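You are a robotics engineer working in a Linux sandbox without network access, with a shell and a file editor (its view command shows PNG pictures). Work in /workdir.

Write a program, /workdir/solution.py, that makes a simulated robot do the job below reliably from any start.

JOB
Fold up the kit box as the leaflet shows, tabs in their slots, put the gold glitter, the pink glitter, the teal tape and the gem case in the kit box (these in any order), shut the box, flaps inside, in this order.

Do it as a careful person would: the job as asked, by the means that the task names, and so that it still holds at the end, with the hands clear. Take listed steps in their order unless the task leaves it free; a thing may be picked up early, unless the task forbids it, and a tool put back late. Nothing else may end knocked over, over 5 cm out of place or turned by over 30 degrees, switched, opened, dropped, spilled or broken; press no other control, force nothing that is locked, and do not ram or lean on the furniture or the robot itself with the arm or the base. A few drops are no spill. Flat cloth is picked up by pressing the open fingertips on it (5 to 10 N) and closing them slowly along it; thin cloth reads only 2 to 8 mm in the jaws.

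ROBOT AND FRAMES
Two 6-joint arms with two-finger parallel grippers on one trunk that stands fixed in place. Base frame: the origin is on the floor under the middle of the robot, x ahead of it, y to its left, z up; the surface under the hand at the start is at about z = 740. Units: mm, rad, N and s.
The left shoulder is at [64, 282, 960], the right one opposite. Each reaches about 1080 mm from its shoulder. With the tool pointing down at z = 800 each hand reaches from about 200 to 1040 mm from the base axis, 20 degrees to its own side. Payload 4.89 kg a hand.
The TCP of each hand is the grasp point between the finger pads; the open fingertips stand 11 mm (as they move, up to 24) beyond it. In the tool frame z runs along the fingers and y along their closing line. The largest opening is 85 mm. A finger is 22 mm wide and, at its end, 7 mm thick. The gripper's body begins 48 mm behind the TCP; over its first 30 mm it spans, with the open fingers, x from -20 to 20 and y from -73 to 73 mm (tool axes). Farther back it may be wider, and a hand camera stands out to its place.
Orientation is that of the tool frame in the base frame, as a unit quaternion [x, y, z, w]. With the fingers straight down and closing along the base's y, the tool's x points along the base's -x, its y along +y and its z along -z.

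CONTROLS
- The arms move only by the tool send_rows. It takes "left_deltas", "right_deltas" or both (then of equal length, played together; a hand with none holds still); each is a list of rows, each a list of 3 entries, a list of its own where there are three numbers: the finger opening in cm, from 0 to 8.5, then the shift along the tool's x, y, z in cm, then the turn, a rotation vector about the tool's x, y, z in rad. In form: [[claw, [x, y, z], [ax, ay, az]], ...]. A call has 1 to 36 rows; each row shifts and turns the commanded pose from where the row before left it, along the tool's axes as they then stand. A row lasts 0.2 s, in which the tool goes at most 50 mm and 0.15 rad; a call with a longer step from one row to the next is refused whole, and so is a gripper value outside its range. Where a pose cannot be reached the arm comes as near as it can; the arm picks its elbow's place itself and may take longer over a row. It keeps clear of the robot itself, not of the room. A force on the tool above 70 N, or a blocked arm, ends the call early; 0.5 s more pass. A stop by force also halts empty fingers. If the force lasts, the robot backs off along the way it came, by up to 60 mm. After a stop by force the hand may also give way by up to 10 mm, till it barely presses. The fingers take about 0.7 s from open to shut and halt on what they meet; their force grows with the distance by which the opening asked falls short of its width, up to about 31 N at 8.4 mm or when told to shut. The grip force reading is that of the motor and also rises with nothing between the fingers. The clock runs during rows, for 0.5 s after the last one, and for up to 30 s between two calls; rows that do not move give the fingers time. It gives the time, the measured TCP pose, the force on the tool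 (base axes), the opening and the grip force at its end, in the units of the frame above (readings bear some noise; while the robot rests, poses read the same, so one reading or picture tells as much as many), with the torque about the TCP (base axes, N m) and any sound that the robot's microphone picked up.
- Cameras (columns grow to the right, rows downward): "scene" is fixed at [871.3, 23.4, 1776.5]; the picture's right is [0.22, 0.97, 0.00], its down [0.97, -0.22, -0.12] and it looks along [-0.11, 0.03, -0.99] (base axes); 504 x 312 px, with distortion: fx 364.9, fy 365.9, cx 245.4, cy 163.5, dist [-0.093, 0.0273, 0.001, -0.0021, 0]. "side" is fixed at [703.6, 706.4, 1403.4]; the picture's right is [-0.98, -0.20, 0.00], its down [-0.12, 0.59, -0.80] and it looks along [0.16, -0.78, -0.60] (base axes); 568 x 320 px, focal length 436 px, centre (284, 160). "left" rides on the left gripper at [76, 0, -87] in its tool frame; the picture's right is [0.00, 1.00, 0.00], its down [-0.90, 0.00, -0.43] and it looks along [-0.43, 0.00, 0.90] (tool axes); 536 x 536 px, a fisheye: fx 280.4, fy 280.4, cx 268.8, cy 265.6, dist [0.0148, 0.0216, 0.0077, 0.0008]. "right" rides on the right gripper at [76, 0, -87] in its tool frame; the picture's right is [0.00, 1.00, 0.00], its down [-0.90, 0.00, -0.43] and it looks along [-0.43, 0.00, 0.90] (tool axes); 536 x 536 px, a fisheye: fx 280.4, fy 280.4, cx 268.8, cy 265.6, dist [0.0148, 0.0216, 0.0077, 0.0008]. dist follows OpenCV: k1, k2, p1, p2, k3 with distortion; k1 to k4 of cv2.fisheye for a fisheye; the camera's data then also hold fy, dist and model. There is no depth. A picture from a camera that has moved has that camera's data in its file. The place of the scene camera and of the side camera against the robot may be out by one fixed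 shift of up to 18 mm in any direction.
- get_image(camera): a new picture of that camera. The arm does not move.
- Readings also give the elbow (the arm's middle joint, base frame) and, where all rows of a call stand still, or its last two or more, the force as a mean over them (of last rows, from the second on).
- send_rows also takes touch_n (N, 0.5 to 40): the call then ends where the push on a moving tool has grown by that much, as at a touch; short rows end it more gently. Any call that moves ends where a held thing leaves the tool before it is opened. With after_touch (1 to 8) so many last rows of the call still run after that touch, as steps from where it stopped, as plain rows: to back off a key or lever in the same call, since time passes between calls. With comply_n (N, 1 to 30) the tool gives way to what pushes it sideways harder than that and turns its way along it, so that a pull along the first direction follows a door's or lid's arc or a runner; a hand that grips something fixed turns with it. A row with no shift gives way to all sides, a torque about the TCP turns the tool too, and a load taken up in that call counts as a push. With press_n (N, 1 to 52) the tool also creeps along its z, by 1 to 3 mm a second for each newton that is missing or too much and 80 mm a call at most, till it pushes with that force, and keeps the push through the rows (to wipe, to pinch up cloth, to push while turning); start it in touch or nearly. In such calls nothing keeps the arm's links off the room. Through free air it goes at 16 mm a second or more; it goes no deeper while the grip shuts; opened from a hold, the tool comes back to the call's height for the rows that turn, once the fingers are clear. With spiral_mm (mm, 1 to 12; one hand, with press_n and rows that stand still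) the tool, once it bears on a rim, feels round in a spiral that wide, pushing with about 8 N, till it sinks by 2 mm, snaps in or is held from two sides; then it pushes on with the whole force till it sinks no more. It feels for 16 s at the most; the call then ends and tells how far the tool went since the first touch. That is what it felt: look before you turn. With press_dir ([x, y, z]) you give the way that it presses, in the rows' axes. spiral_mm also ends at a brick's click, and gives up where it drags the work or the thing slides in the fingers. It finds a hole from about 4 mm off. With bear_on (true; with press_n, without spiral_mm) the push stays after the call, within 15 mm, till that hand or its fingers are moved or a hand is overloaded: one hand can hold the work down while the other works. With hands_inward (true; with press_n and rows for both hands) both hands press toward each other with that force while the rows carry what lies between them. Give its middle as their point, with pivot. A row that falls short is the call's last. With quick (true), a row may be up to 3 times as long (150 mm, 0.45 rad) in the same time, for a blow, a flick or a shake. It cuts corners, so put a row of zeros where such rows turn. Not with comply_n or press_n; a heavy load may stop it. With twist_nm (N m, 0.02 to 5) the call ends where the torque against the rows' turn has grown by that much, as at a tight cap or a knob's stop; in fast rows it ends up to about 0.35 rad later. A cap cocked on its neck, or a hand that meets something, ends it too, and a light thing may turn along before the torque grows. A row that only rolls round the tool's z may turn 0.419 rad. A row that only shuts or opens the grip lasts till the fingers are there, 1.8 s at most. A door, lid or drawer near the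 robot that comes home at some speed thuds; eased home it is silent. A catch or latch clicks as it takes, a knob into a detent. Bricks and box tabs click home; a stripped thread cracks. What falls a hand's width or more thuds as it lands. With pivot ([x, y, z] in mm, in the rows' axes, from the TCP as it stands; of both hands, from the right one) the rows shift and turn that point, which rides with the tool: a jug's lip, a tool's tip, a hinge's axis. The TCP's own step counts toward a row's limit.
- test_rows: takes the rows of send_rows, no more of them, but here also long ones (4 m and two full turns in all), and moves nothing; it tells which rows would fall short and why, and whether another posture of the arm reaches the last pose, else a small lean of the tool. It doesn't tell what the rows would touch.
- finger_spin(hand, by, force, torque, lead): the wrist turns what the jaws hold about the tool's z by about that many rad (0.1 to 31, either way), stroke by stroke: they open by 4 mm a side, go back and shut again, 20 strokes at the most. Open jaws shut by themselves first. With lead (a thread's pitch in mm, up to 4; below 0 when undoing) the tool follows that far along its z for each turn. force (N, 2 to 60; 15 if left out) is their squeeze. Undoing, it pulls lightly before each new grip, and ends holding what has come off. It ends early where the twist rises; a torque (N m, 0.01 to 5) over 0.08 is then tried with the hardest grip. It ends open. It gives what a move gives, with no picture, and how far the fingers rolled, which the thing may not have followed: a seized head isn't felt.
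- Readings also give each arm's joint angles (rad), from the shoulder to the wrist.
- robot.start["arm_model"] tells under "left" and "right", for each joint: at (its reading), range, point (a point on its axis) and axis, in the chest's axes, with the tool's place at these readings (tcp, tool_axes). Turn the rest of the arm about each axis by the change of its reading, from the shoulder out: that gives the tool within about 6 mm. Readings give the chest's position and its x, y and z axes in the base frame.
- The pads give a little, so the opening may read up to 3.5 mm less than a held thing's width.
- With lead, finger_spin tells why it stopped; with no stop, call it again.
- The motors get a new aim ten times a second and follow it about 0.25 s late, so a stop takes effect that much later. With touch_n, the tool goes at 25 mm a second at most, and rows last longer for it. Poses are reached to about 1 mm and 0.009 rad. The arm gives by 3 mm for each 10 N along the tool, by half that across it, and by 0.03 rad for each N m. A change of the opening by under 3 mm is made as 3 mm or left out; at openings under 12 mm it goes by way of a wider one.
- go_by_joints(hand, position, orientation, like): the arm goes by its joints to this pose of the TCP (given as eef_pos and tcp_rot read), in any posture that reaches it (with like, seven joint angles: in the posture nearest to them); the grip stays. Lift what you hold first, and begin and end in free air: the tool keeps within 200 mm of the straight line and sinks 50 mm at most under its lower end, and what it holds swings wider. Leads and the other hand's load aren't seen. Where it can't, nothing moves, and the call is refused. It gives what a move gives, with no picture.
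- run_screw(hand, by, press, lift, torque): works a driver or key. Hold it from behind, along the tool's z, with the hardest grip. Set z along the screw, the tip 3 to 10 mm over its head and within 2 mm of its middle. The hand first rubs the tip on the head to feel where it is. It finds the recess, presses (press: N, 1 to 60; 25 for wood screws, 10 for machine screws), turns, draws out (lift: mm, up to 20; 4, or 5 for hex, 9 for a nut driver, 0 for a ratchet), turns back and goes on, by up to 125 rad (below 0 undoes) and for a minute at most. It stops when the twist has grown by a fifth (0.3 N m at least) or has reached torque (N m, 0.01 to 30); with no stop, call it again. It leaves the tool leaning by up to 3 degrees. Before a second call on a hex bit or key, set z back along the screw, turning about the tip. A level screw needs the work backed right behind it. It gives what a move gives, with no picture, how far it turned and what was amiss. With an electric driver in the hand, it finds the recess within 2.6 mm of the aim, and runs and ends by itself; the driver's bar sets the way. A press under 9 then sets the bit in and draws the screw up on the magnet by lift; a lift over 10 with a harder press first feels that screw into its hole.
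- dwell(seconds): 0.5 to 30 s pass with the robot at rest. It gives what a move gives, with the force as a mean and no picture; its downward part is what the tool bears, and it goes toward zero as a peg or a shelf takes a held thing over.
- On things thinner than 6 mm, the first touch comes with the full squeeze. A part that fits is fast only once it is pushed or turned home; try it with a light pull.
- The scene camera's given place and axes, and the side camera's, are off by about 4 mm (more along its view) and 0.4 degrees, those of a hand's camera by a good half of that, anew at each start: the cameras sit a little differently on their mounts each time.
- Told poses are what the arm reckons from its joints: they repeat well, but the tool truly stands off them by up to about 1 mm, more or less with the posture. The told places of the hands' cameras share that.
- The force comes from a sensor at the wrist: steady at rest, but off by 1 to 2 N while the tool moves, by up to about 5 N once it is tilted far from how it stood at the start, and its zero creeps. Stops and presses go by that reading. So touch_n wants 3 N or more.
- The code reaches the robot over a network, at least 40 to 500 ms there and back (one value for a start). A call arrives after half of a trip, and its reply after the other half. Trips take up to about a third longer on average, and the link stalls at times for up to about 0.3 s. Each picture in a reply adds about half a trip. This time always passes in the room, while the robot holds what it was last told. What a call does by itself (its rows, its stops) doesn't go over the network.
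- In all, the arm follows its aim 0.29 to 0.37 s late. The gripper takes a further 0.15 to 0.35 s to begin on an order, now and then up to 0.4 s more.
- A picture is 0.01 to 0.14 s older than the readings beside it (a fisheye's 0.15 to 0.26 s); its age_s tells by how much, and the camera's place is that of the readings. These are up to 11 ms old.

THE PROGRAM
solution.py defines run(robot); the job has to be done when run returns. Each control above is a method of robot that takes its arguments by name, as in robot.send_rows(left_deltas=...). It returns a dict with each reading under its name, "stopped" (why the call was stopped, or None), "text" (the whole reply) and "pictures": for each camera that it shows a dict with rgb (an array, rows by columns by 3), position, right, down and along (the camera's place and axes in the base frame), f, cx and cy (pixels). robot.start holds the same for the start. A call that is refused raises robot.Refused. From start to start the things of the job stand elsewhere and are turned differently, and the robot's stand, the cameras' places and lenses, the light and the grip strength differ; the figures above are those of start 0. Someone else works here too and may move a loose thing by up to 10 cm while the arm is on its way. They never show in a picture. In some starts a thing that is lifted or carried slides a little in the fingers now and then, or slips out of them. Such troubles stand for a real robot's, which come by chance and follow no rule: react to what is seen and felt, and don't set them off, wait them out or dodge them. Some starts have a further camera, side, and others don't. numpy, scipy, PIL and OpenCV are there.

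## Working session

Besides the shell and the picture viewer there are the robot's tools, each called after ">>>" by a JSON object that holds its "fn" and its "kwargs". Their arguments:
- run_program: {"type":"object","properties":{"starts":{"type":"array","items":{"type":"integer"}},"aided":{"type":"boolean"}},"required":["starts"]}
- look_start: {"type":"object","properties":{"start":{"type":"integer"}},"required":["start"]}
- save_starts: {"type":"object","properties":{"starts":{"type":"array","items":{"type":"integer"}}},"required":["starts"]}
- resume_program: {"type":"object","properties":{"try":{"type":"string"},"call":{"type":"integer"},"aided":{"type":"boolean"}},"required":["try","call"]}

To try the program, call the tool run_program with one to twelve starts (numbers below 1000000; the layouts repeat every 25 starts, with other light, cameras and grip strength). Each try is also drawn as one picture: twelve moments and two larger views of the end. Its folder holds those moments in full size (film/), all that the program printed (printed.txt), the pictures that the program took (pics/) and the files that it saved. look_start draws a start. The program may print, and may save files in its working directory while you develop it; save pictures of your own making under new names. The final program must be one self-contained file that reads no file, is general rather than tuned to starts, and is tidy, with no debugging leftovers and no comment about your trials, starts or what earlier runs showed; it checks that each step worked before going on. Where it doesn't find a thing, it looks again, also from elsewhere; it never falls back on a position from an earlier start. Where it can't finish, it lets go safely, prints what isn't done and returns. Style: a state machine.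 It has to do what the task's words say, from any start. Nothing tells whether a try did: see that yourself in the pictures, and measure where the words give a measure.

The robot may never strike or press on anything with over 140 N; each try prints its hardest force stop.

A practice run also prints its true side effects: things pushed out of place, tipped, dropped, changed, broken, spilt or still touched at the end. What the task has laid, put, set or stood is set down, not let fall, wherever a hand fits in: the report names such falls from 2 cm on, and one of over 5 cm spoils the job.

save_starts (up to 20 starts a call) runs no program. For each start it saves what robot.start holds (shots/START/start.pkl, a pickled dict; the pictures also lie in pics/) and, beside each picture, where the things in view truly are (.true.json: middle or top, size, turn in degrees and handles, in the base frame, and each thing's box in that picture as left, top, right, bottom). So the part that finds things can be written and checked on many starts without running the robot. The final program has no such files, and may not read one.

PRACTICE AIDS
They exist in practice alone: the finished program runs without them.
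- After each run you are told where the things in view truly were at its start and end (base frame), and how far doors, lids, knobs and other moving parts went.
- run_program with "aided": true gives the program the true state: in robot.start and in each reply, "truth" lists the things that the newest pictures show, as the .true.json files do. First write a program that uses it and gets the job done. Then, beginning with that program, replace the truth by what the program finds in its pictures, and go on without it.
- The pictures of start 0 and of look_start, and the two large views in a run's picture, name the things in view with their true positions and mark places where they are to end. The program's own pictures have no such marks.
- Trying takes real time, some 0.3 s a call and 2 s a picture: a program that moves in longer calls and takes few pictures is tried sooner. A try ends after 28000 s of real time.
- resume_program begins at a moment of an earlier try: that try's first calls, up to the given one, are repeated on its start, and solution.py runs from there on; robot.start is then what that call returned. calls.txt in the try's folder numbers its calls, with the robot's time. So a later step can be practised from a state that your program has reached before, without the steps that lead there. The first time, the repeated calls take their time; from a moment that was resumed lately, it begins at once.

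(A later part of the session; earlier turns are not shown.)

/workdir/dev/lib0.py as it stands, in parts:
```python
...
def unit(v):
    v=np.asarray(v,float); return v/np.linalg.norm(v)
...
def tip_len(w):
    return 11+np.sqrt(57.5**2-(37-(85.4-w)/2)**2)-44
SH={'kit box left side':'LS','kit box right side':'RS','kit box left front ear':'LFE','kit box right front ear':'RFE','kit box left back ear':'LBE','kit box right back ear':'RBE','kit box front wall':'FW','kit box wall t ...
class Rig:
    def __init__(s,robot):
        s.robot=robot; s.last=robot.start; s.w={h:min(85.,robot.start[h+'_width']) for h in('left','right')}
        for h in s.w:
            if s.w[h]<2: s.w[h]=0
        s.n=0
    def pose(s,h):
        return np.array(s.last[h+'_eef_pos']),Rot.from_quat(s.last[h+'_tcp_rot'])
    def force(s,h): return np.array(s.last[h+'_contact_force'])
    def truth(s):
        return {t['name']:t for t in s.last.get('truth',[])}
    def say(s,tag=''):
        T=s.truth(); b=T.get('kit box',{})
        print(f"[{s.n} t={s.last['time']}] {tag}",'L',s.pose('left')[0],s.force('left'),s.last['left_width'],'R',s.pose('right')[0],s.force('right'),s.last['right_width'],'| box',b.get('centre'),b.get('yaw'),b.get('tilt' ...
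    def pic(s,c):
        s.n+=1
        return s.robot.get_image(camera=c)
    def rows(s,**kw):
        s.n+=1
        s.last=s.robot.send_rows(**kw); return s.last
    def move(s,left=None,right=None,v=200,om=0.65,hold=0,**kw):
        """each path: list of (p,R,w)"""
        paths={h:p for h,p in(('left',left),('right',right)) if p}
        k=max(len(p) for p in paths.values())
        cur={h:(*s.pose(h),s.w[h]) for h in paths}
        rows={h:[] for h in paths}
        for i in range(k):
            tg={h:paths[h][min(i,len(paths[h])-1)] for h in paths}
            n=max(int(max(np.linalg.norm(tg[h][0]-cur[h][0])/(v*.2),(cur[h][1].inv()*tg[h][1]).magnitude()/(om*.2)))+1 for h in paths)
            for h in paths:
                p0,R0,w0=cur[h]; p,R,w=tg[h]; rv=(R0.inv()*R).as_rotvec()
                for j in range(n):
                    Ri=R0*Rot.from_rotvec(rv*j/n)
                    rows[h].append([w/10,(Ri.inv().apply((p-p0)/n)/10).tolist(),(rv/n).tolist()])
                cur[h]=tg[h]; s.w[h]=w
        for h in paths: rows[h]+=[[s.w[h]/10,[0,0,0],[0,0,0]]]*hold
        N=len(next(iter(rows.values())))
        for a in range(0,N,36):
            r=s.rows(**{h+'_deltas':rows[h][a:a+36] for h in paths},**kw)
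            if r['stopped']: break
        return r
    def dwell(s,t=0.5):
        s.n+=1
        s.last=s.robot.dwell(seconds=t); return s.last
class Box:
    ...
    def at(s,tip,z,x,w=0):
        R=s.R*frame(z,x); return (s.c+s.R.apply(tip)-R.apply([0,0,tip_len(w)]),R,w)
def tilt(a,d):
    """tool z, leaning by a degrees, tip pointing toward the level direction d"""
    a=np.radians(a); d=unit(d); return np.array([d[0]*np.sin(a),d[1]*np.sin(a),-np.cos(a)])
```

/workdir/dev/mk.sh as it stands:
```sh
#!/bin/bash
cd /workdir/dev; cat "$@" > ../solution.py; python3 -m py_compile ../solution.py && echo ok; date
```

```bash
cd /workdir; cat $(ls -d runs/* | tail -1)/printed.txt | sed 's/L \[.*\] 85.3 R/R/; s/ BW.*WT=-\?0//' | cut -c1-330
```

```text
[0 t=0.0] start R [ 635.2 -297.5  992.7] [0. 0. 0.] 85.3 | box [772.0, -138.0, 741.0] -3.0 0 |  
[1 t=2.9] above R [ 760.3 -357.5  794. ] [0.6 0.1 0.3] 0.0 | box [772.0, -138.0, 741.0] -3.0 0 |  
[ 760.5 -357.7  794.2]
[2 t=4.0] zero R [ 760.3 -357.5  794. ] [0.5 0.3 0.1] 0.0 | box [772.0, -138.0, 741.0] -3.0 0 |  
[3 t=5.1] zero R [ 760.3 -357.5  794. ] [0.3 0.1 0.4] 0.0 | box [772.0, -138.0, 741.0] -3.0 0 |  
[4 t=6.2] zero R [ 760.3 -357.5  794. ] [0.7 0.2 0.1] 0.0 | box [772.0, -138.0, 741.0] -3.0 0 |  
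[5 t=7.3] near R [ 760.6 -357.7  770.8] [0.4 0.1 0.1] 0.0 | box [772.0, -138.0, 741.0] -3.0 0 |  
[6 t=9.8] touch R [ 760.9 -358.1  764.1] [0.5 0.5 0.9] 0.0 | box [772.0, -138.0, 741.0] -3.0 0 | stopped in row 10 (right hand): the force on the tool changed by as much as was asked; the commanded pose now lies on the row's line, as far along as the tool got ["stopped in row 10 (right hand): the force on the tool changed by as 
[7 t=10.9] dwell R [ 761.  -358.1  764.1] [0.1 0.3 0.3] 0.0 | box [772.0, -138.0, 741.0] -3.0 0 |  
[8 t=12.0] zero R [ 761.  -358.1  764.1] [0.3 0.3 0.4] 0.0 | box [772.0, -138.0, 741.0] -3.0 0 |  
[9 t=13.1] zero R [ 761.  -358.1  764.1] [0.4 0.2 0.4] 0.0 | box [772.0, -138.0, 741.0] -3.0 0 |  
[10 t=14.3] +1 R [ 761.  -358.1  764.1] [0.2 0.3 2.9] 0.0 | box [772.0, -138.0, 741.0] -3.0 0 |  
[11 t=15.6] +1 R [ 761.  -358.1  764.1] [-0.6  0.   4.9] 0.0 | box [772.0, -138.0, 741.0] -3.0 0 |  
[12 t=16.9] +1 R [ 761.  -358.1  764.1] [-1.4  0.3  7.1] 0.0 | box [772.0, -138.0, 741.0] -3.0 0 |  
[13 t=18.0] zero R [ 761.  -358.1  764.1] [-1.2 -0.1  7.1] 0.0 | box [772.0, -138.0, 741.0] -3.0 0 |  
[14 t=19.1] zero R [ 761.  -358.1  764.1] [-1.2  0.1  7. ] 0.0 | box [772.0, -138.0, 741.0] -3.0 0 |  
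[15 t=20.4] -1 R [ 761.  -358.1  764.1] [-0.8  0.   5.2] 0.0 | box [772.0, -138.0, 741.0] -3.0 0 |  
[16 t=21.6] -1 R [ 761.  -358.1  764.1] [0.1 0.2 2.8] 0.0 | box [772.0, -138.0, 741.0] -3.0 0 |  
[17 t=22.9] -1 R [ 760.9 -358.1  764.1] [ 0.2 -0.1  0.4] 0.0 | box [772.0, -138.0, 741.0] -3.0 0 |  
[18 t=24.2] -1 R [ 760.4 -357.8  765.2] [0.4 0.3 0.3] 0.0 | box [772.0, -138.0, 741.0] -3.0 0 |  
[19 t=25.5] -1 R [ 760.8 -357.8  766.2] [0.5 0.5 0.2] 0.0 | box [772.0, -138.0, 741.0] -3.0 0 |  
[20 t=27.0] near R [ 763.5 -287.5  774.5] [ 0.4 -0.2  0.1] 0.0 | box [772.0, -138.0, 741.0] -3.0 0 |  
[21 t=29.8] touch R [ 763.3 -287.3  767. ] [ 0.9 -0.2  0.8] 0.0 | box [772.0, -138.0, 742.0] -3.0 0 | stopped in row 11 (right hand): the force on the tool changed by as much as was asked; the commanded pose now lies on the row's line, as far along as the tool got ["stopped in row 11 (right hand): the force on the tool changed b
[22 t=30.8] dwell R [ 763.3 -287.3  767. ] [ 0.7 -0.1  0.4] 0.0 | box [772.0, -138.0, 742.0] -3.0 0 |  
[23 t=32.1] +1 R [ 763.3 -287.3  766.9] [ 0.4 -0.1  2.5] 0.0 | box [772.0, -138.0, 741.0] -3.0 0 |  
[24 t=33.4] +1 R [ 763.3 -287.3  766.8] [-0.4 -0.3  4.8] 0.0 | box [772.0, -138.0, 741.0] -3.0 0 |  
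[25 t=34.6] +1 R [ 763.3 -287.3  766.8] [-1.  -0.6  7. ] 0.0 | box [772.0, -138.0, 741.0] -3.0 0 |  
[26 t=36.0] side R [ 763.8 -283.3  766.8] [-1.3 -1.7  7.2] 0.0 | box [772.0, -135.0, 742.0] -3.0 0 |  
[27 t=37.3] side R [ 764.  -278.9  767. ] [-0.2 -2.5  6.5] 0.0 | box [773.0, -132.0, 742.0] -3.0 0 |  
[28 t=38.5] side R [ 764.6 -274.   766.9] [-0.8 -2.6  7.2] 0.0 | box [773.0, -129.0, 742.0] -3.0 0 |  
[29 t=39.8] press R [ 764.4 -273.8  766.9] [-0.2 -2.   5.1] 0.0 | box [773.0, -129.0, 742.0] -3.0 0 |  
[30 t=40.9] dwell R [ 764.4 -273.8  766.9] [-0.8 -2.1  5.1] 0.0 | box [773.0, -129.0, 742.0] -3.0 0 |  
[31 t=42.4] press side R [ 765.9 -253.8  767.1] [ 0.5 -2.8  6.1] 0.0 | box [775.0, -114.0, 742.0] -3.0 0 |  
[32 t=43.5] dwell R [ 765.7 -253.5  767.1] [ 1.1 -2.1  4.8] 0.0 | box [775.0, -114.0, 742.0] -3.0 0 |  
[33 t=44.7] press bear R [ 765.7 -253.5  767. ] [-0.4 -3.7 11.2] 0.0 | box [775.0, -114.0, 742.0] -3.0 0 |  
[34 t=45.8] dwell R [ 765.7 -253.5  767. ] [-0.5 -3.8 11. ] 0.0 | box [775.0, -114.0, 742.0] -3.0 0 |  
time: 45.8
left_eef_pos: [663.8, 306.2, 1054.8]
left_tcp_rot: [0.0, 1.0, 0.0, 0.0]
left_contact_force: [0.1, -0.5, 0.2]
left_mean force: [0.36, -0.37, 0.21]
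left_moment: [0.08, 0.01, 0.0]
left_width: 85.3
left_finger_force: 0.1
left_joint angles: [-0.033, 0.274, 0.0, 1.484, 1.758, 1.571, -0.033]
left_elbow: [175.1, 417.1, 1369.0]
right_eef_pos: [765.7, -253.5, 767.0]
right_tcp_rot: [0.025, 1.0, -0.004, 0.003]
right_contact_force: [-0.5, -3.8, 11.0]
right_mean force: [-0.52, -3.7, 11.11]
right_still pressing with: 10
right_moment: [-0.02, 0.04, -0.01]
right_width: 0.0
right_finger_force: 21.1
right_joint angles: [0.049, 0.806, 0.0, 1.442, 2.253, 1.578, 0.098]
right_elbow: [366.0, -398.0, 1254.1]
chest position: [-0.1, -0.0, 960.0]
chest axes: [[1.0, 0.0, 0.0003], [0.0, 1.0, 0.0], [-0.0003, 0.0, 1.0]]
```

```bash
cd /workdir/dev && python3 - <<'E'
s=open('lib0.py').read()
s=s.replace("        s.n=0\n","        s.n=0; s.cmd={h:s.pose(h) for h in s.w}; s.off=0\n")
s=s.replace("cur={h:(*s.pose(h),s.w[h]) for h in paths}","cur={h:(*s.cmd[h],s.w[h]) for h in paths}")
s=s.replace("""            if r['stopped']: break
""","""            if r['stopped']: break
        for h in paths: s.cmd[h]=s.pose(h) if r['stopped'] else cur[h][:2]
        if r['stopped'] and 'as much as was asked' not in r['stopped']: print('!!',r['stopped'])
""")
a=s.index("    def say("); b=s.index("    def pic(")
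s=s[:a]+'''    def say(s,tag='',only=None):
        T=s.truth(); b=T.get('kit box',{})
        def hd(h):
            p,R=s.pose(h); w=s.last[h+'_width']; t=p+R.apply([0,0,tip_len(min(w,85))])
            B=s.box; q=B.R.inv().apply(t-B.c); f=B.R.inv().apply(s.force(h))
            return f"{h[0].upper()}({q[0]:.1f},{q[1]:.1f},{q[2]:.1f}) F({f[0]:.1f},{f[1]:.1f},{f[2]:.1f}) w{w:.0f}"
        snd=[l for l in s.last['text'].split('\\n') if 'sound' in l.lower() or 'heard' in l.lower() or 'click' in l.lower()]
        c=b.get('centre',[0,0,0])
        print(f"[{s.n}] {tag}",hd('left'),hd('right'),f"| {c[0]:.0f},{c[1]:.0f},{c[2]:.0f} y{b.get('yaw',0):.0f} t{b.get('tilt')}",' '.join(f"{SH[n]}={t['now']:.0f}" for n,t in sorted(T.items()) if n in SH and abs(t['now'])>.5), 'STOP' if s.last['stopped'] else '', snd or '')
'''+s[b:]
open('lib0.py','w').write(s)
E
cat > e2.py <<'E'
def run(robot):
    g=Rig(robot); b=g.box=Box([772,-138],-3)
    D=[0,0,-1]; X=[-1,0,0]
    zl=tilt(35,[0,-1,0]); zr=tilt(15,[0,1,0])
    g.move(left=[b.at([20,30,100],zl,X),b.at([20,30,12],zl,X)],right=[b.at([-160,-20,100],zr,X),b.at([-160,-20,8],zr,X)],hold=2); g.say('above')
    g.move(left=[b.at([20,30,2],zl,X)],hold=1); g.say('hold')
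    g.move(right=[b.at([-160,-20,-4],zr,X)],v=8,touch_n=3); g.say('table')
    p,R=g.pose('right'); z0=(p+R.apply([0,0,tip_len(0)]))[2]-740+0.3
    g.move(right=[b.at([-160,-20,z0],zr,X),b.at([-140,-20,z0],zr,X)],v=8,touch_n=3); g.say('edge')
    p,R=g.pose('right'); x0=b.R.inv().apply(p+R.apply([0,0,tip_len(0)])-b.c)[0]
    def arc(th,pre,drop=0):
        t=np.radians(th)
        return b.at([x0+50*(1-np.cos(t))+pre,-20,z0+50*np.sin(t)-drop],zr,X)
    g.move(right=[arc(0,2)],v=10,hold=1); g.say('pre')
    for th,pre,drop in[(5,2,0),(10,2,0),(20,1.5,1),(30,1,3),(45,0,6),(60,-1,9),(75,-1.5,10),(90,-1.5,10)]:
        g.move(right=[arc(th,pre,drop)],v=30,hold=2); g.say(f'arc{th}')
    g.pic('scene'); g.pic('side')
    for dx in(0,10,20,30,35):
        zz=np.sqrt(42**2-min(dx,36)**2)
        g.move(right=[b.at([-99+dx,-20,zz],zr,X)],v=40,hold=2); g.say(f'over{dx}')
        g.move(right=[b.at([-99+dx-5,-20,zz+5],zr,X),b.at([-140,-20,42],zr,X)],v=60,hold=2); g.say(f'  back')
        g.dwell(3); g.say('  wait')
    g.dwell(30); g.say('  wait')
    g.pic('side')
E
./mk.sh lib0.py e2.py
cat > /workdir/dev/last.sh <<'E'
#!/bin/bash
cd /workdir; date; cat $(ls -d runs/* | tail -1)/printed.txt | cut -c1-${1:-260}
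E
chmod +x last.sh
```

```text
ok
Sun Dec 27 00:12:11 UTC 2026
```

>>> {"fn": "run_program", "kwargs": {"starts": [0], "aided": true}}

```text
start 0: the program ran to its end; ended at 96 s after 32 calls; force stops 0; side effects: kb box is still touched; picture: runs/006_start0/film.png
truly, at the start (base frame, mm): kit box middle [772.0, -138.0, 741.0], turned -3.0 degrees; gold glitter middle [981.0, 127.0, 758.0], turned -88.0 degrees; kit box inside top [772.0, -136.0, 743.0], turned -3.0 degrees; pink glitter middle [986.0, -23.0, 758.0], turned -88.0 degrees; teal tape middle [983.0, 52.0, 757.0], turned -88.0 degrees; gem case middle [988.0, -103.0, 757.0], turned -88.0 degrees; kit box left front ear middle [656.0, -225.0, 741.0], turned to -0.0 degrees (shut 90.0, open 0.0); kit box inner wall middle [764.0, -286.0, 741.0], turned to -0.0 degrees (shut 90.0, open 0.0); kit box wall top middle [766.0, -258.0, 741.0], turned to -0.0 degrees (shut 90.0, open 0.0); kit box front wall middle [767.0, -230.0, 741.0], turned to -0.0 degrees (shut 90.0, open 0.0); kit box left side middle [660.0, -132.0, 741.0], turned to -0.0 degrees (shut 90.0, open 0.0); kit box right front ear middle [879.0, -236.0, 741.0], turned to -0.0 degrees (shut 90.0, open 0.0); kit box left back ear middle [665.0, -41.0, 741.0], turned to 0.0 degrees (shut 90.0, open 0.0); kit box back wall middle [777.0, -46.0, 741.0], turned to -0.0 degrees (shut 90.0, open 0.0); kit box lid flap middle [785.0, 122.0, 741.0], turned to 0.0 degrees (shut 90.0, open 0.0); kit box right side middle [883.0, -144.0, 741.0], turned to -0.0 degrees (shut 90.0, open 0.0)
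truly, at the end (base frame, mm): kit box middle [773.0, -138.0, 741.0], turned -3.0 degrees; gold glitter middle [981.0, 127.0, 758.0], turned -88.0 degrees; kit box inside top [773.0, -136.0, 743.0], turned -3.0 degrees; pink glitter middle [986.0, -23.0, 758.0], turned -88.0 degrees; teal tape middle [983.0, 52.0, 757.0], turned -88.0 degrees; gem case middle [988.0, -103.0, 757.0], turned -88.0 degrees; kit box back wall middle [778.0, -46.0, 741.0], turned to 0.0 degrees (shut 90.0, open 0.0); kit box left side middle [662.0, -133.0, 742.0], turned to 0.2 degrees (shut 90.0, open 0.0); kit box left front ear middle [658.0, -225.0, 742.0], turned to -0.0 degrees (shut 90.0, open 0.0); kit box right side middle [885.0, -143.0, 742.0], turned to 0.0 degrees (shut 90.0, open 0.0); kit box right back ear middle [889.0, -52.0, 742.0], turned to 0.0 degrees (shut 90.0, open 0.0); kit box left back ear middle [666.0, -42.0, 742.0], turned to 0.0 degrees (shut 90.0, open 0.0); kit box lid middle [782.0, 40.0, 741.0], turned to -0.0 degrees (shut 90.0, open 0.0); kit box front wall middle [769.0, -230.0, 741.0], turned to -0.0 degrees (shut 90.0, open 0.0); kit box right lid wing middle [882.0, 38.0, 741.0], turned to 0.0 degrees (shut 90.0, open 0.0); kit box wall top middle [768.0, -258.0, 741.0], turned to -0.0 degrees (shut 90.0, open 0.0)
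truly, parts that move: kit box left front ear turns from 90 (shut) to 0 (open) degrees: -0 at the start, -0 to -0 on the way, -0 at the end; kit box inner wall turns from 90 (shut) to 0 (open) degrees: -0 at the start, -0 to -0 on the way, 0 at the end; kit box wall top turns from 90 (shut) to 0 (open) degrees: -0 at the start, -0 to -0 on the way, -0 at the end; kit box front wall turns from 90 (shut) to 0 (open) degrees: -0 at the start, -0 to -0 on the way, -0 at the end; kit box left side turns from 90 (shut) to 0 (open) degrees: -0 at the start, -0 to 0.2 on the way, 0.2 at the end; kit box right front ear turns from 90 (shut) to 0 (open) degrees: -0 at the start, -0 to -0 on the way, -0 at the end; kit box left back ear turns from 90 (shut) to 0 (open) degrees: 0 at the start, 0 to 0 on the way, 0 at the end; kit box back wall turns from 90 (shut) to 0 (open) degrees: -0 at the start, -0 to -0 on the way, 0 at the end
3 t0   
[8] arc20 L(19.8,29.9,5.3) F(0.8,-1.4,1.9) w0 R(-143.8,-19.6,17.4) F(0.7,-0.7,-1.4) w0 | 773,-138,741 y-3 t0   
[9] arc30 L(19.8,29.9,5.3) F(0.7,-1.6,2.1) w0 R(-140.6,-19.1,23.5) F(0.9,-0.1,-1.0) w0 | 773,-138,741 y-3 t0   
[10] arc45 L(19.8,29.9,5.3) F(0.5,-1.9,1.8) w0 R(-133.4,-19.7,30.5) F(1.1,-0.3,-1.0) w0 | 773,-138,741 y-3 t0   
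[11] arc60 L(19.8,29.9,5.3) F(0.6,-1.8,2.1) w0 R(-124.0,-20.0,35.8) F(0.8,-0.4,-1.0) w0 | 773,-138,741 y-3 t0   
[12] arc75 L(19.8,29.9,5.3) F(0.6,-1.7,2.0) w0 R(-112.6,-19.5,40.3) F(1.1,-0.1,-1.5) w0 | 773,-138,741 y-3 t0   
[13] arc90 L(19.8,29.9,5.3) F(0.4,-1.8,1.7) w0 R(-99.5,-20.1,41.4) F(0.3,-0.1,-0.9) w0 | 773,-138,741 y-3 t0   
[16] over0 L(19.8,29.9,5.3) F(0.4,-1.8,1.9) w0 R(-98.6,-20.2,42.4) F(0.7,0.0,-1.2) w0 | 773,-138,741 y-3 t0   
[17]   back L(19.8,30.0,5.3) F(0.6,-1.7,1.9) w0 R(-139.8,-19.8,42.1) F(1.1,-0.1,-1.1) w0 | 773,-138,741 y-3 t0   
[18]   wait L(19.8,30.0,5.3) F(0.6,-1.7,1.9) w0 R(-139.8,-19.8,42.0) F(0.7,-0.2,-1.0) w0 | 773,-138,741 y-3 t0   
[19] over10 L(19.8,29.9,5.3) F(0.3,-2.2,2.0) w0 R(-89.0,-19.1,41.0) F(0.7,-0.4,-1.2) w0 | 773,-138,741 y-3 t0   
[20]   back L(19.8,29.9,5.3) F(0.6,-1.9,2.0) w0 R(-139.4,-19.5,42.2) F(1.2,-0.0,-0.5) w0 | 773,-138,741 y-3 t0   
[21]   wait L(19.8,29.9,5.3) F(0.7,-2.0,2.0) w0 R(-140.1,-19.3,42.2) F(1.4,-0.0,-0.8) w0 | 773,-138,741 y-3 t0   
[22] over20 L(19.8,29.9,5.3) F(0.5,-1.9,1.9) w0 R(-78.7,-19.5,37.2) F(0.8,-0.2,-0.6) w0 | 773,-138,741 y-3 t0   
[23]   back L(19.8,29.9,5.3) F(0.6,-1.9,2.0) w0 R(-139.3,-19.7,41.6) F(1.1,-0.0,-1.4) w0 | 773,-138,741 y-3 t0   
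[24]   wait L(19.8,29.9,5.3) F(0.4,-1.8,1.8) w0 R(-139.2,-19.7,41.5) F(0.9,-0.3,-1.5) w0 | 773,-138,741 y-3 t0   
[25] over30 L(19.8,29.9,5.3) F(0.3,-1.8,1.8) w0 R(-68.5,-19.2,29.9) F(0.8,-0.2,-0.8) w0 | 773,-138,741 y-3 t0   
[26]   back L(19.8,29.9,5.3) F(0.5,-1.5,1.8) w0 R(-139.8,-19.5,41.8) F(0.9,-0.1,-1.1) w0 | 773,-138,741 y-3 t0   
[27]   wait L(19.8,29.9,5.3) F(0.6,-1.8,1.7) w0 R(-139.8,-19.5,41.7) F(1.0,-0.0,-0.9) w0 | 773,-138,741 y-3 t0   
[28] over35 L(19.8,29.9,5.3) F(0.4,-1.8,2.1) w0 R(-64.1,-19.7,23.4) F(0.7,-0.4,-0.7) w0 | 773,-138,741 y-3 t0   
[29]   back L(19.8,30.0,5.3) F(0.2,-1.4,1.8) w0 R(-139.3,-19.5,41.9) F(1.4,-0.5,-0.6) w0 | 773,-138,741 y-3 t0   
[30]   wait L(19.8,29.9,5.3) F(0.7,-1.7,2.0) w0 R(-139.3,-19.5,41.9) F(1.7,-0.5,-0.8) w0 | 773,-138,741 y-3 t0   
[31]   wait L(19.8,29.9,5.3) F(0.7,-1.6,1.9) w0 R(-139.3,-19.5,41.9) F(1.5,-0.4,-1.0) w0 | 773,-138,741 y-3 t0
```

```bash
/workdir/dev/last.sh
```

```text
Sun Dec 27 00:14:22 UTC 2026
[1] above L(20.1,30.7,12.1) F(0.2,-1.1,1.1) w0 R(-160.0,-19.4,8.5) F(1.3,-0.1,-0.7) w0 | 772,-138,741 y-3 t0   
[2] hold L(19.9,30.0,4.6) F(-1.5,-0.7,7.4) w0 R(-160.2,-19.5,8.6) F(1.6,-0.2,-0.6) w0 | 772,-138,741 y-3 t0   
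[3] table L(20.0,29.9,5.1) F(0.6,-2.0,3.3) w0 R(-160.6,-19.4,0.9) F(0.8,-0.3,-0.3) w0 | 772,-138,741 y-3 t0  STOP 
[4] edge L(19.8,30.0,5.3) F(1.0,-1.6,2.2) w0 R(-148.2,-20.9,0.8) F(0.7,-0.3,-0.7) w0 | 772,-138,741 y-3 t0  STOP 
[5] pre L(19.9,30.0,5.3) F(0.7,-1.6,2.3) w0 R(-146.5,-19.2,0.9) F(0.2,-0.5,-1.0) w0 | 772,-138,741 y-3 t0   
[6] arc5 L(19.8,29.9,5.3) F(0.6,-1.9,2.1) w0 R(-146.0,-19.2,6.2) F(1.0,-0.3,-1.5) w0 | 773,-138,741 y-3 t0   
[7] arc10 L(19.8,29.9,5.3) F(0.4,-1.8,1.8) w0 R(-145.4,-19.5,10.2) F(1.0,-0.2,-1.2) w0 | 773,-138,741 y-3 t0   
[8] arc20 L(19.8,29.9,5.3) F(0.8,-1.4,1.9) w0 R(-143.8,-19.6,17.4) F(0.7,-0.7,-1.4) w0 | 773,-138,741 y-3 t0   
[9] arc30 L(19.8,29.9,5.3) F(0.7,-1.6,2.1) w0 R(-140.6,-19.1,23.5) F(0.9,-0.1,-1.0) w0 | 773,-138,741 y-3 t0   
[10] arc45 L(19.8,29.9,5.3) F(0.5,-1.9,1.8) w0 R(-133.4,-19.7,30.5) F(1.1,-0.3,-1.0) w0 | 773,-138,741 y-3 t0   
[11] arc60 L(19.8,29.9,5.3) F(0.6,-1.8,2.1) w0 R(-124.0,-20.0,35.8) F(0.8,-0.4,-1.0) w0 | 773,-138,741 y-3 t0   
[12] arc75 L(19.8,29.9,5.3) F(0.6,-1.7,2.0) w0 R(-112.6,-19.5,40.3) F(1.1,-0.1,-1.5) w0 | 773,-138,741 y-3 t0   
[13] arc90 L(19.8,29.9,5.3) F(0.4,-1.8,1.7) w0 R(-99.5,-20.1,41.4) F(0.3,-0.1,-0.9) w0 | 773,-138,741 y-3 t0   
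[16] over0 L(19.8,29.9,5.3) F(0.4,-1.8,1.9) w0 R(-98.6,-20.2,42.4) F(0.7,0.0,-1.2) w0 | 773,-138,741 y-3 t0   
[17]   back L(19.8,30.0,5.3) F(0.6,-1.7,1.9) w0 R(-139.8,-19.8,42.1) F(1.1,-0.1,-1.1) w0 | 773,-138,741 y-3 t0   
[18]   wait L(19.8,30.0,5.3) F(0.6,-1.7,1.9) w0 R(-139.8,-19.8,42.0) F(0.7,-0.2,-1.0) w0 | 773,-138,741 y-3 t0   
[19] over10 L(19.8,29.9,5.3) F(0.3,-2.2,2.0) w0 R(-89.0,-19.1,41.0) F(0.7,-0.4,-1.2) w0 | 773,-138,741 y-3 t0   
[20]   back L(19.8,29.9,5.3) F(0.6,-1.9,2.0) w0 R(-139.4,-19.5,42.2) F(1.2,-0.0,-0.5) w0 | 773,-138,741 y-3 t0   
[21]   wait L(19.8,29.9,5.3) F(0.7,-2.0,2.0) w0 R(-140.1,-19.3,42.2) F(1.4,-0.0,-0.8) w0 | 773,-138,741 y-3 t0   
[22] over20 L(19.8,29.9,5.3) F(0.5,-1.9,1.9) w0 R(-78.7,-19.5,37.2) F(0.8,-0.2,-0.6) w0 | 773,-138,741 y-3 t0   
[23]   back L(19.8,29.9,5.3) F(0.6,-1.9,2.0) w0 R(-139.3,-19.7,41.6) F(1.1,-0.0,-1.4) w0 | 773,-138,741 y-3 t0   
[24]   wait L(19.8,29.9,5.3) F(0.4,-1.8,1.8) w0 R(-139.2,-19.7,41.5) F(0.9,-0.3,-1.5) w0 | 773,-138,741 y-3 t0   
[25] over30 L(19.8,29.9,5.3) F(0.3,-1.8,1.8) w0 R(-68.5,-19.2,29.9) F(0.8,-0.2,-0.8) w0 | 773,-138,741 y-3 t0   
[26]   back L(19.8,29.9,5.3) F(0.5,-1.5,1.8) w0 R(-139.8,-19.5,41.8) F(0.9,-0.1,-1.1) w0 | 773,-138,741 y-3 t0   
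[27]   wait L(19.8,29.9,5.3) F(0.6,-1.8,1.7) w0 R(-139.8,-19.5,41.7) F(1.0,-0.0,-0.9) w0 | 773,-138,741 y-3 t0   
[28] over35 L(19.8,29.9,5.3) F(0.4,-1.8,2.1) w0 R(-64.1,-19.7,23.4) F(0.7,-0.4,-0.7) w0 | 773,-138,741 y-3 t0   
[29]   back L(19.8,30.0,5.3) F(0.2,-1.4,1.8) w0 R(-139.3,-19.5,41.9) F(1.4,-0.5,-0.6) w0 | 773,-138,741 y-3 t0   
[30]   wait L(19.8,29.9,5.3) F(0.7,-1.7,2.0) w0 R(-139.3,-19.5,41.9) F(1.7,-0.5,-0.8) w0 | 773,-138,741 y-3 t0   
[31]   wait L(19.8,29.9,5.3) F(0.7,-1.6,1.9) w0 R(-139.3,-19.5,41.9) F(1.5,-0.4,-1.0) w0 | 773,-138,741 y-3 t0   
```

```bash
cd /workdir/dev && python3 - <<'E'
s=open('lib0.py').read()
s=s.replace("class Rig:","def print(*a):\n    with open('log.txt','a') as f: f.write(' '.join(str(x) for x in a)+'\\n')\nclass Rig:")
s=s.replace("    def dwell(s",'''    def press(s,h,n,k=3,**kw):
        s.rows(**{h+'_deltas':[[s.w[h]/10,[0,0,0],[0,0,0]]]*k},press_n=n,**kw); s.cmd[h]=s.pose(h)
    def tool_dir(s,h,d):
        return s.cmd[h][1].inv().apply(s.box.R.apply(unit(d))).tolist()
    def tip(s,h):
        p,R=s.pose(h); return s.box.R.inv().apply(p+R.apply([0,0,tip_len(min(85,s.last[h+'_width']))])-s.box.c)
    def dwell(s''')
open('lib0.py','w').write(s)
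E
sed -i 's/printed.txt/log.txt/' last.sh
cat > e2.py <<'E'
def run(robot):
    g=Rig(robot); b=g.box=Box([772,-138],-3)
    D=[0,0,-1]; X=[-1,0,0]; Y=[0,1,0]
    zl=tilt(35,[0,-1,0]); zr=tilt(10,[0,1,0])
    g.move(left=[b.at([-20,30,100],zl,Y),b.at([-20,30,14],zl,Y)],right=[b.at([-160,-30,100],zr,X),b.at([-160,-30,8],zr,X)],hold=2); g.say('above')
    g.press('left',18,bear_on=True,press_dir=g.tool_dir('left',D)); g.say('hold')
    g.move(right=[b.at([-160,-30,-4],zr,X)],v=8,touch_n=3); g.say('table')
    z0=g.tip('right')[2]+0.2
    g.move(right=[b.at([-160,-30,z0],zr,X),b.at([-140,-30,z0],zr,X)],v=8,touch_n=3); g.say('edge')
    x0=g.tip('right')[0]
    def arc(th,pre,drop=0):
        t=np.radians(th)
        return b.at([x0+50*(1-np.cos(t))+pre,-30,z0+50*np.sin(t)-drop],zr,X)
    for pre in(1,2,3):
        g.move(right=[arc(0,pre)],v=10,hold=1); g.say('pre')
    for th,pre,drop in[(2,3,0),(5,3,0),(10,3,0),(20,3,1),(30,2,3),(45,0,6),(60,-1,9),(75,-1.5,10),(90,-1.5,10)]:
        g.move(right=[arc(th,pre,drop)],v=30,hold=2); g.say(f'arc{th}')
    g.pic('side')
    if g.truth()['kit box left side']['now']<5: return
    for dx in(0,10,20,30,35):
        zz=np.sqrt(42**2-min(dx,36)**2)
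        g.move(right=[b.at([-99+dx,-30,zz],zr,X)],v=40,hold=2); g.say(f'over{dx}')
        g.move(right=[b.at([-99+dx-5,-30,zz+5],zr,X),b.at([-140,-30,36],zr,X)],v=60,hold=2); g.say(f'  back')
    g.dwell(10); g.say('  wait')
    g.pic('side')
E
./mk.sh lib0.py e2.py
```

```text
ok
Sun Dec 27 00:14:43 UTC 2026
```

>>> {"fn": "run_program", "kwargs": {"starts": [0], "aided": true}}

```text
start 0: the program ran to its end; ended at 25 s after 17 calls; force stops 0; side effects: kb box is still touched; picture: runs/007_start0/film.png
truly, at the start (base frame, mm): kit box middle [772.0, -138.0, 741.0], turned -3.0 degrees; gold glitter middle [981.0, 127.0, 758.0], turned -88.0 degrees; kit box inside top [772.0, -136.0, 743.0], turned -3.0 degrees; pink glitter middle [986.0, -23.0, 758.0], turned -88.0 degrees; teal tape middle [983.0, 52.0, 757.0], turned -88.0 degrees; gem case middle [988.0, -103.0, 757.0], turned -88.0 degrees; kit box left front ear middle [656.0, -225.0, 741.0], turned to -0.0 degrees (shut 90.0, open 0.0); kit box inner wall middle [764.0, -286.0, 741.0], turned to -0.0 degrees (shut 90.0, open 0.0); kit box wall top middle [766.0, -258.0, 741.0], turned to -0.0 degrees (shut 90.0, open 0.0); kit box front wall middle [767.0, -230.0, 741.0], turned to -0.0 degrees (shut 90.0, open 0.0); kit box left side middle [660.0, -132.0, 741.0], turned to -0.0 degrees (shut 90.0, open 0.0); kit box right front ear middle [879.0, -236.0, 741.0], turned to -0.0 degrees (shut 90.0, open 0.0); kit box left back ear middle [665.0, -41.0, 741.0], turned to 0.0 degrees (shut 90.0, open 0.0); kit box back wall middle [777.0, -46.0, 741.0], turned to -0.0 degrees (shut 90.0, open 0.0); kit box lid flap middle [785.0, 122.0, 741.0], turned to 0.0 degrees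 (shut 90.0, open 0.0); kit box right side middle [883.0, -144.0, 741.0], turned to -0.0 degrees (shut 90.0, open 0.0)
truly, at the end (base frame, mm): kit box middle [772.0, -138.0, 741.0], turned -3.0 degrees; gold glitter middle [981.0, 127.0, 758.0], turned -88.0 degrees; kit box inside top [772.0, -136.0, 743.0], turned -3.0 degrees; pink glitter middle [986.0, -23.0, 758.0], turned -88.0 degrees; teal tape middle [983.0, 52.0, 757.0], turned -88.0 degrees; gem case middle [988.0, -103.0, 757.0], turned -88.0 degrees; kit box back wall middle [777.0, -46.0, 741.0], turned to 0.1 degrees (shut 90.0, open 0.0); kit box left side middle [661.0, -132.0, 741.0], turned to 0.1 degrees (shut 90.0, open 0.0); kit box left front ear middle [656.0, -225.0, 742.0], turned to -0.0 degrees (shut 90.0, open 0.0); kit box left back ear middle [666.0, -41.0, 742.0], turned to 0.1 degrees (shut 90.0, open 0.0); kit box front wall middle [768.0, -230.0, 742.0], turned to -0.0 degrees (shut 90.0, open 0.0); kit box lid middle [781.0, 40.0, 742.0], turned to -0.0 degrees (shut 90.0, open 0.0); kit box right side middle [884.0, -144.0, 742.0], turned to 0.0 degrees (shut 90.0, open 0.0); kit box right back ear middle [888.0, -53.0, 742.0], turned to 0.1 degrees (shut 90.0, open 0.0); kit box wall top middle [766.0, -258.0, 742.0], turned to -0.0 degrees (shut 90.0, open 0.0); kit box left lid wing middle [681.0, 48.0, 742.0], turned to 0.0 degrees (shut 90.0, open 0.0)
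truly, parts that move: kit box left front ear turns from 90 (shut) to 0 (open) degrees: -0 at the start, -0 to -0 on the way, -0 at the end; kit box inner wall turns from 90 (shut) to 0 (open) degrees: -0 at the start, -0 to -0 on the way, -0 at the end; kit box wall top turns from 90 (shut) to 0 (open) degrees: -0 at the start, -0 to -0 on the way, -0 at the end; kit box front wall turns from 90 (shut) to 0 (open) degrees: -0 at the start, -0 to -0 on the way, -0 at the end; kit box left side turns from 90 (shut) to 0 (open) degrees: -0 at the start, -0 to 0.1 on the way, 0.1 at the end; kit box right front ear turns from 90 (shut) to 0 (open) degrees: -0 at the start, -0 to -0 on the way, -0 at the end; kit box left back ear turns from 90 (shut) to 0 (open) degrees: 0 at the start, 0 to 0.1 on the way, 0.1 at the end; kit box back wall turns from 90 (shut) to 0 (open) degrees: -0 at the start, -0 to 0.1 on the way, 0.1 at the end
```

```bash
/workdir/dev/last.sh
```

```text
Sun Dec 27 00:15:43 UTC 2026
[1] above L(-20.1,29.7,13.8) F(0.7,-1.0,1.2) w0 R(-160.3,-29.8,8.2) F(0.8,0.1,-0.7) w0 | 772,-138,741 y-3 t0   
[2] hold L(-20.0,29.6,8.5) F(-3.1,-1.2,13.8) w0 R(-160.6,-29.7,8.6) F(0.8,-0.1,-0.7) w0 | 772,-138,741 y-3 t0   
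[3] table L(-20.0,29.6,8.4) F(-4.6,-0.6,18.3) w0 R(-161.0,-30.1,0.6) F(0.8,-0.4,-0.7) w0 | 772,-138,741 y-3 t0  STOP 
[4] edge L(-20.0,29.6,8.4) F(-4.3,-0.9,17.9) w0 R(-161.0,-30.1,0.8) F(1.0,-0.0,-0.5) w0 | 772,-138,741 y-3 t0  STOP 
[5] pre L(-20.0,29.5,8.4) F(-4.1,-0.8,17.7) w0 R(-160.0,-30.2,0.8) F(1.0,-0.1,-0.5) w0 | 772,-138,741 y-3 t0   
[6] pre L(-20.0,29.5,8.4) F(-4.4,-0.6,18.0) w0 R(-158.8,-30.3,0.6) F(0.9,-0.2,-0.4) w0 | 772,-138,741 y-3 t0   
[7] pre L(-20.0,29.5,8.4) F(-4.1,-0.8,17.9) w0 R(-157.9,-30.5,0.9) F(1.0,-0.1,-0.7) w0 | 772,-138,741 y-3 t0   
[8] arc2 L(-20.0,29.5,8.4) F(-4.1,-0.5,18.1) w0 R(-157.2,-30.7,2.3) F(0.8,-0.2,-1.1) w0 | 772,-138,741 y-3 t0   
[9] arc5 L(-19.9,29.5,8.4) F(-3.9,-1.2,17.8) w0 R(-156.9,-29.9,5.0) F(0.7,-0.2,-0.9) w0 | 772,-138,741 y-3 t0   
[10] arc10 L(-19.9,29.5,8.5) F(-3.6,-1.2,18.0) w0 R(-156.3,-30.1,9.4) F(1.0,-0.4,-1.0) w0 | 772,-138,741 y-3 t0   
[11] arc20 L(-19.8,29.5,8.4) F(-3.7,-0.8,18.0) w0 R(-154.5,-30.6,16.9) F(0.7,-0.5,-0.7) w0 | 772,-138,741 y-3 t0   
[12] arc30 L(-19.9,29.5,8.5) F(-3.7,-0.9,18.3) w0 R(-151.9,-30.3,22.9) F(0.7,-0.3,-1.3) w0 | 772,-138,741 y-3 t0   
[13] arc45 L(-19.8,29.5,8.5) F(-3.4,-1.1,17.7) w0 R(-145.6,-30.4,30.3) F(1.0,0.2,-1.1) w0 | 772,-138,741 y-3 t0   
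[14] arc60 L(-19.7,29.5,8.5) F(-3.5,-0.9,17.8) w0 R(-136.4,-30.1,35.0) F(0.5,-0.2,-0.8) w0 | 772,-138,741 y-3 t0   
[15] arc75 L(-19.7,29.5,8.5) F(-3.4,-1.3,17.8) w0 R(-125.1,-31.2,38.7) F(0.5,-0.4,-0.8) w0 | 772,-138,741 y-3 t0   
[16] arc90 L(-19.7,29.5,8.5) F(-3.3,-1.3,18.0) w0 R(-111.4,-31.3,40.6) F(1.0,-0.4,-0.7) w0 | 772,-138,741 y-3 t0   
```

```bash
cd /workdir/dev && python3 - <<'E'
s=open('e2.py').read()
s=s.replace("""    g.move(right=[b.at([-160,-30,z0],zr,X),b.at([-140,-30,z0],zr,X)],v=8,touch_n=3); g.say('edge')
    x0=g.tip('right')[0]
""","""    x0=-148
    g.move(right=[b.at([-160,-30,z0],zr,X),b.at([x0,-30,z0],zr,X)],v=20); g.say('edge')
""")
open('e2.py','w').write(s)
E
./mk.sh lib0.py e2.py
```

```text
ok
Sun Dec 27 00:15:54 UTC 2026
```

>>> {"fn": "run_program", "kwargs": {"starts": [0], "aided": true}}

```text
start 0: the program ran to its end; ended at 26 s after 17 calls; force stops 0; side effects: kb box is still touched; picture: runs/008_start0/film.png
truly, at the start (base frame, mm): kit box middle [772.0, -138.0, 741.0], turned -3.0 degrees; gold glitter middle [981.0, 127.0, 758.0], turned -88.0 degrees; kit box inside top [772.0, -136.0, 743.0], turned -3.0 degrees; pink glitter middle [986.0, -23.0, 758.0], turned -88.0 degrees; teal tape middle [983.0, 52.0, 757.0], turned -88.0 degrees; gem case middle [988.0, -103.0, 757.0], turned -88.0 degrees; kit box left front ear middle [656.0, -225.0, 741.0], turned to -0.0 degrees (shut 90.0, open 0.0); kit box inner wall middle [764.0, -286.0, 741.0], turned to -0.0 degrees (shut 90.0, open 0.0); kit box wall top middle [766.0, -258.0, 741.0], turned to -0.0 degrees (shut 90.0, open 0.0); kit box front wall middle [767.0, -230.0, 741.0], turned to -0.0 degrees (shut 90.0, open 0.0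); kit box left side middle [660.0, -132.0, 741.0], turned to -0.0 degrees (shut 90.0, open 0.0); kit box right front ear middle [879.0, -236.0, 741.0], turned to -0.0 degrees (shut 90.0, open 0.0); kit box left back ear middle [665.0, -41.0, 741.0], turned to 0.0 degrees (shut 90.0, open 0.0); kit box back wall middle [777.0, -46.0, 741.0], turned to -0.0 degrees (shut 90.0, open 0.0); kit box lid flap middle [785.0, 122.0, 741.0], turned to 0.0 degrees (shut 90.0, open 0.0); kit box right side middle [883.0, -144.0, 741.0], turned to -0.0 degrees (shut 90.0, open 0.0)
truly, at the end (base frame, mm): kit box middle [773.0, -138.0, 741.0], turned -3.0 degrees; gold glitter middle [981.0, 127.0, 758.0], turned -88.0 degrees; kit box inside top [773.0, -136.0, 743.0], turned -3.0 degrees; pink glitter middle [986.0, -23.0, 758.0], turned -88.0 degrees; teal tape middle [983.0, 52.0, 757.0], turned -88.0 degrees; gem case middle [988.0, -103.0, 757.0], turned -88.0 degrees; kit box back wall middle [778.0, -46.0, 741.0], turned to 0.1 degrees (shut 90.0, open 0.0); kit box left side middle [662.0, -133.0, 742.0], turned to 0.6 degrees (shut 90.0, open 0.0); kit box left front ear middle [658.0, -225.0, 742.0], turned to -0.0 degrees (shut 90.0, open 0.0); kit box left back ear middle [666.0, -42.0, 742.0], turned to 0.1 degrees (shut 90.0, open 0.0); kit box front wall middle [769.0, -230.0, 742.0], turned to -0.0 degrees (shut 90.0, open 0.0); kit box lid middle [782.0, 40.0, 742.0], turned to -0.1 degrees (shut 90.0, open 0.0); kit box right side middle [885.0, -143.0, 742.0], turned to 0.0 degrees (shut 90.0, open 0.0); kit box right back ear middle [889.0, -52.0, 742.0], turned to 0.1 degrees (shut 90.0, open 0.0); kit box wall top middle [768.0, -258.0, 742.0], turned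 to -0.0 degrees (shut 90.0, open 0.0); kit box left lid wing middle [681.0, 48.0, 742.0], turned to 0.0 degrees (shut 90.0, open 0.0)
truly, parts that move: kit box left front ear turns from 90 (shut) to 0 (open) degrees: -0 at the start, -0 to -0 on the way, -0 at the end; kit box inner wall turns from 90 (shut) to 0 (open) degrees: -0 at the start, -0 to -0 on the way, -0 at the end; kit box wall top turns from 90 (shut) to 0 (open) degrees: -0 at the start, -0 to -0 on the way, -0 at the end; kit box front wall turns from 90 (shut) to 0 (open) degrees: -0 at the start, -0 to -0 on the way, -0 at the end; kit box left side turns from 90 (shut) to 0 (open) degrees: -0 at the start, -0 to 5.5 on the way, 0.6 at the end; kit box right front ear turns from 90 (shut) to 0 (open) degrees: -0 at the start, -0 to -0 on the way, -0 at the end; kit box left back ear turns from 90 (shut) to 0 (open) degrees: 0 at the start, 0 to 0.1 on the way, 0.1 at the end; kit box back wall turns from 90 (shut) to 0 (open) degrees: -0 at the start, -0 to 0.1 on the way, 0.1 at the end
```

```bash
/workdir/dev/last.sh
```

```text
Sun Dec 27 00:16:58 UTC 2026
[1] above L(-20.2,29.8,13.6) F(0.4,-1.4,1.2) w0 R(-159.8,-30.5,8.1) F(0.6,0.0,-0.7) w0 | 772,-138,741 y-3 t0   
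[2] hold L(-20.1,29.9,8.5) F(-3.5,-0.6,13.9) w0 R(-160.0,-30.5,8.5) F(0.6,0.1,-0.7) w0 | 772,-138,741 y-3 t0   
[3] table L(-20.2,29.8,8.4) F(-4.5,-0.5,18.3) w0 R(-160.6,-30.0,0.7) F(0.7,-0.4,-0.9) w0 | 772,-138,741 y-3 t0  STOP 
[4] edge L(-20.2,29.8,8.4) F(-4.3,-0.6,18.1) w0 R(-147.5,-29.8,0.6) F(0.4,-0.1,-0.4) w0 | 772,-138,741 y-3 t0   
[5] pre L(-20.2,29.8,8.5) F(-4.5,-0.5,18.2) w0 R(-147.0,-29.9,0.9) F(-0.1,0.1,-0.6) w0 | 772,-138,741 y-3 t0   
[6] pre L(-20.0,29.8,8.5) F(-3.6,-0.5,17.9) w0 R(-146.9,-30.2,0.5) F(-1.9,-0.1,0.6) w0 | 772,-138,741 y-3 t0   
[7] pre L(-19.5,29.7,8.5) F(-1.6,-1.0,18.2) w0 R(-146.3,-30.4,0.6) F(-3.2,-0.2,-0.6) w0 | 773,-138,741 y-3 t0   
[8] arc2 L(-19.3,29.3,8.4) F(-1.0,-1.6,18.0) w0 R(-146.0,-30.7,1.7) F(-3.3,-0.1,-1.1) w0 | 773,-138,741 y-3 t0 LS=1  
[9] arc5 L(-19.2,29.3,8.3) F(-0.5,-1.7,17.9) w0 R(-146.0,-29.7,4.6) F(-1.9,-0.2,-1.2) w0 | 773,-138,741 y-3 t0 LS=2  
[10] arc10 L(-19.2,29.3,8.3) F(-0.6,-1.6,17.9) w0 R(-145.2,-30.0,8.0) F(-1.9,0.5,-2.4) w0 | 773,-138,741 y-3 t0 LS=6  
[11] arc20 L(-19.1,29.3,8.3) F(-0.6,-1.5,17.6) w0 R(-141.5,-30.9,16.8) F(0.6,-0.2,-0.9) w0 | 773,-138,741 y-3 t0 LS=1  
[12] arc30 L(-19.1,29.3,8.3) F(-0.6,-1.4,18.0) w0 R(-139.1,-30.3,22.6) F(0.8,-0.1,-1.0) w0 | 773,-138,741 y-3 t0 LS=1  
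[13] arc45 L(-19.1,29.3,8.3) F(-0.5,-1.7,17.9) w0 R(-133.2,-30.4,30.2) F(0.7,-0.2,-0.6) w0 | 773,-138,741 y-3 t0 LS=1  
[14] arc60 L(-19.1,29.3,8.3) F(-0.8,-1.6,17.6) w0 R(-123.8,-30.6,35.0) F(0.7,-0.4,-0.8) w0 | 773,-138,741 y-3 t0 LS=1  
[15] arc75 L(-19.1,29.3,8.3) F(-0.6,-1.6,17.9) w0 R(-111.9,-30.7,38.8) F(0.5,-0.1,-0.7) w0 | 773,-138,741 y-3 t0 LS=1  
[16] arc90 L(-19.1,29.3,8.3) F(-0.4,-1.7,18.0) w0 R(-99.3,-30.8,40.0) F(0.7,0.0,-0.7) w0 | 773,-138,741 y-3 t0 LS=1  
```

```bash
cd /workdir/dev && cat > e2.py <<'E'
def run(robot):
    g=Rig(robot); b=g.box=Box([772,-138],-3)
    D=[0,0,-1]; X=[-1,0,0]; Y=[0,1,0]
    zl=tilt(30,[0,-1,0]); zr=tilt(5,[0,1,0]); y=-20
    g.move(left=[b.at([-20,30,100],zl,Y),b.at([-20,30,12],zl,Y)],right=[b.at([-160,y,100],zr,X),b.at([-160,y,8],zr,X)],hold=2); g.say('above')
    g.press('left',35,bear_on=True,press_dir=g.tool_dir('left',D)); g.say('hold')
    g.move(right=[b.at([-160,y,-4],zr,X)],v=8,touch_n=3); g.say('table')
    z0=g.tip('right')[2]+0.2
    x0=-148
    def arc(th,pre,drop=0):
        t=np.radians(th)
        return b.at([x0+50*(1-np.cos(t))+pre,y,z0+50*np.sin(t)-drop],zr,X)
    g.move(right=[b.at([-160,y,z0],zr,X),b.at([x0,y,z0],zr,X)],v=20); g.say('edge')
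    for pre in(4,7):
        g.move(right=[arc(0,pre)],v=10,hold=1); g.say('pre')
    for th,pre,drop in[(5,7,0),(10,7,0),(20,7,1),(30,6,3),(45,3,6),(60,0,9),(75,-1.5,10),(90,-1.5,10)]:
        g.move(right=[arc(th,pre,drop)],v=50,hold=0); g.say(f'arc{th}')
    g.pic('side')
    if g.truth()['kit box left side']['now']<10: return
    for dx in(0,10,20,30,35):
        zz=np.sqrt(42**2-min(dx,36)**2)
        g.move(right=[b.at([-99+dx,y,zz],zr,X)],v=40,hold=2); g.say(f'over{dx}')
        g.move(right=[b.at([-99+dx-5,y,zz+5],zr,X),b.at([-140,y,36],zr,X)],v=60,hold=2); g.say(f'  back')
    g.dwell(10); g.say('  wait')
    g.pic('side')
E
./mk.sh lib0.py e2.py
```

```text
ok
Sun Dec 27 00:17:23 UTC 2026
```

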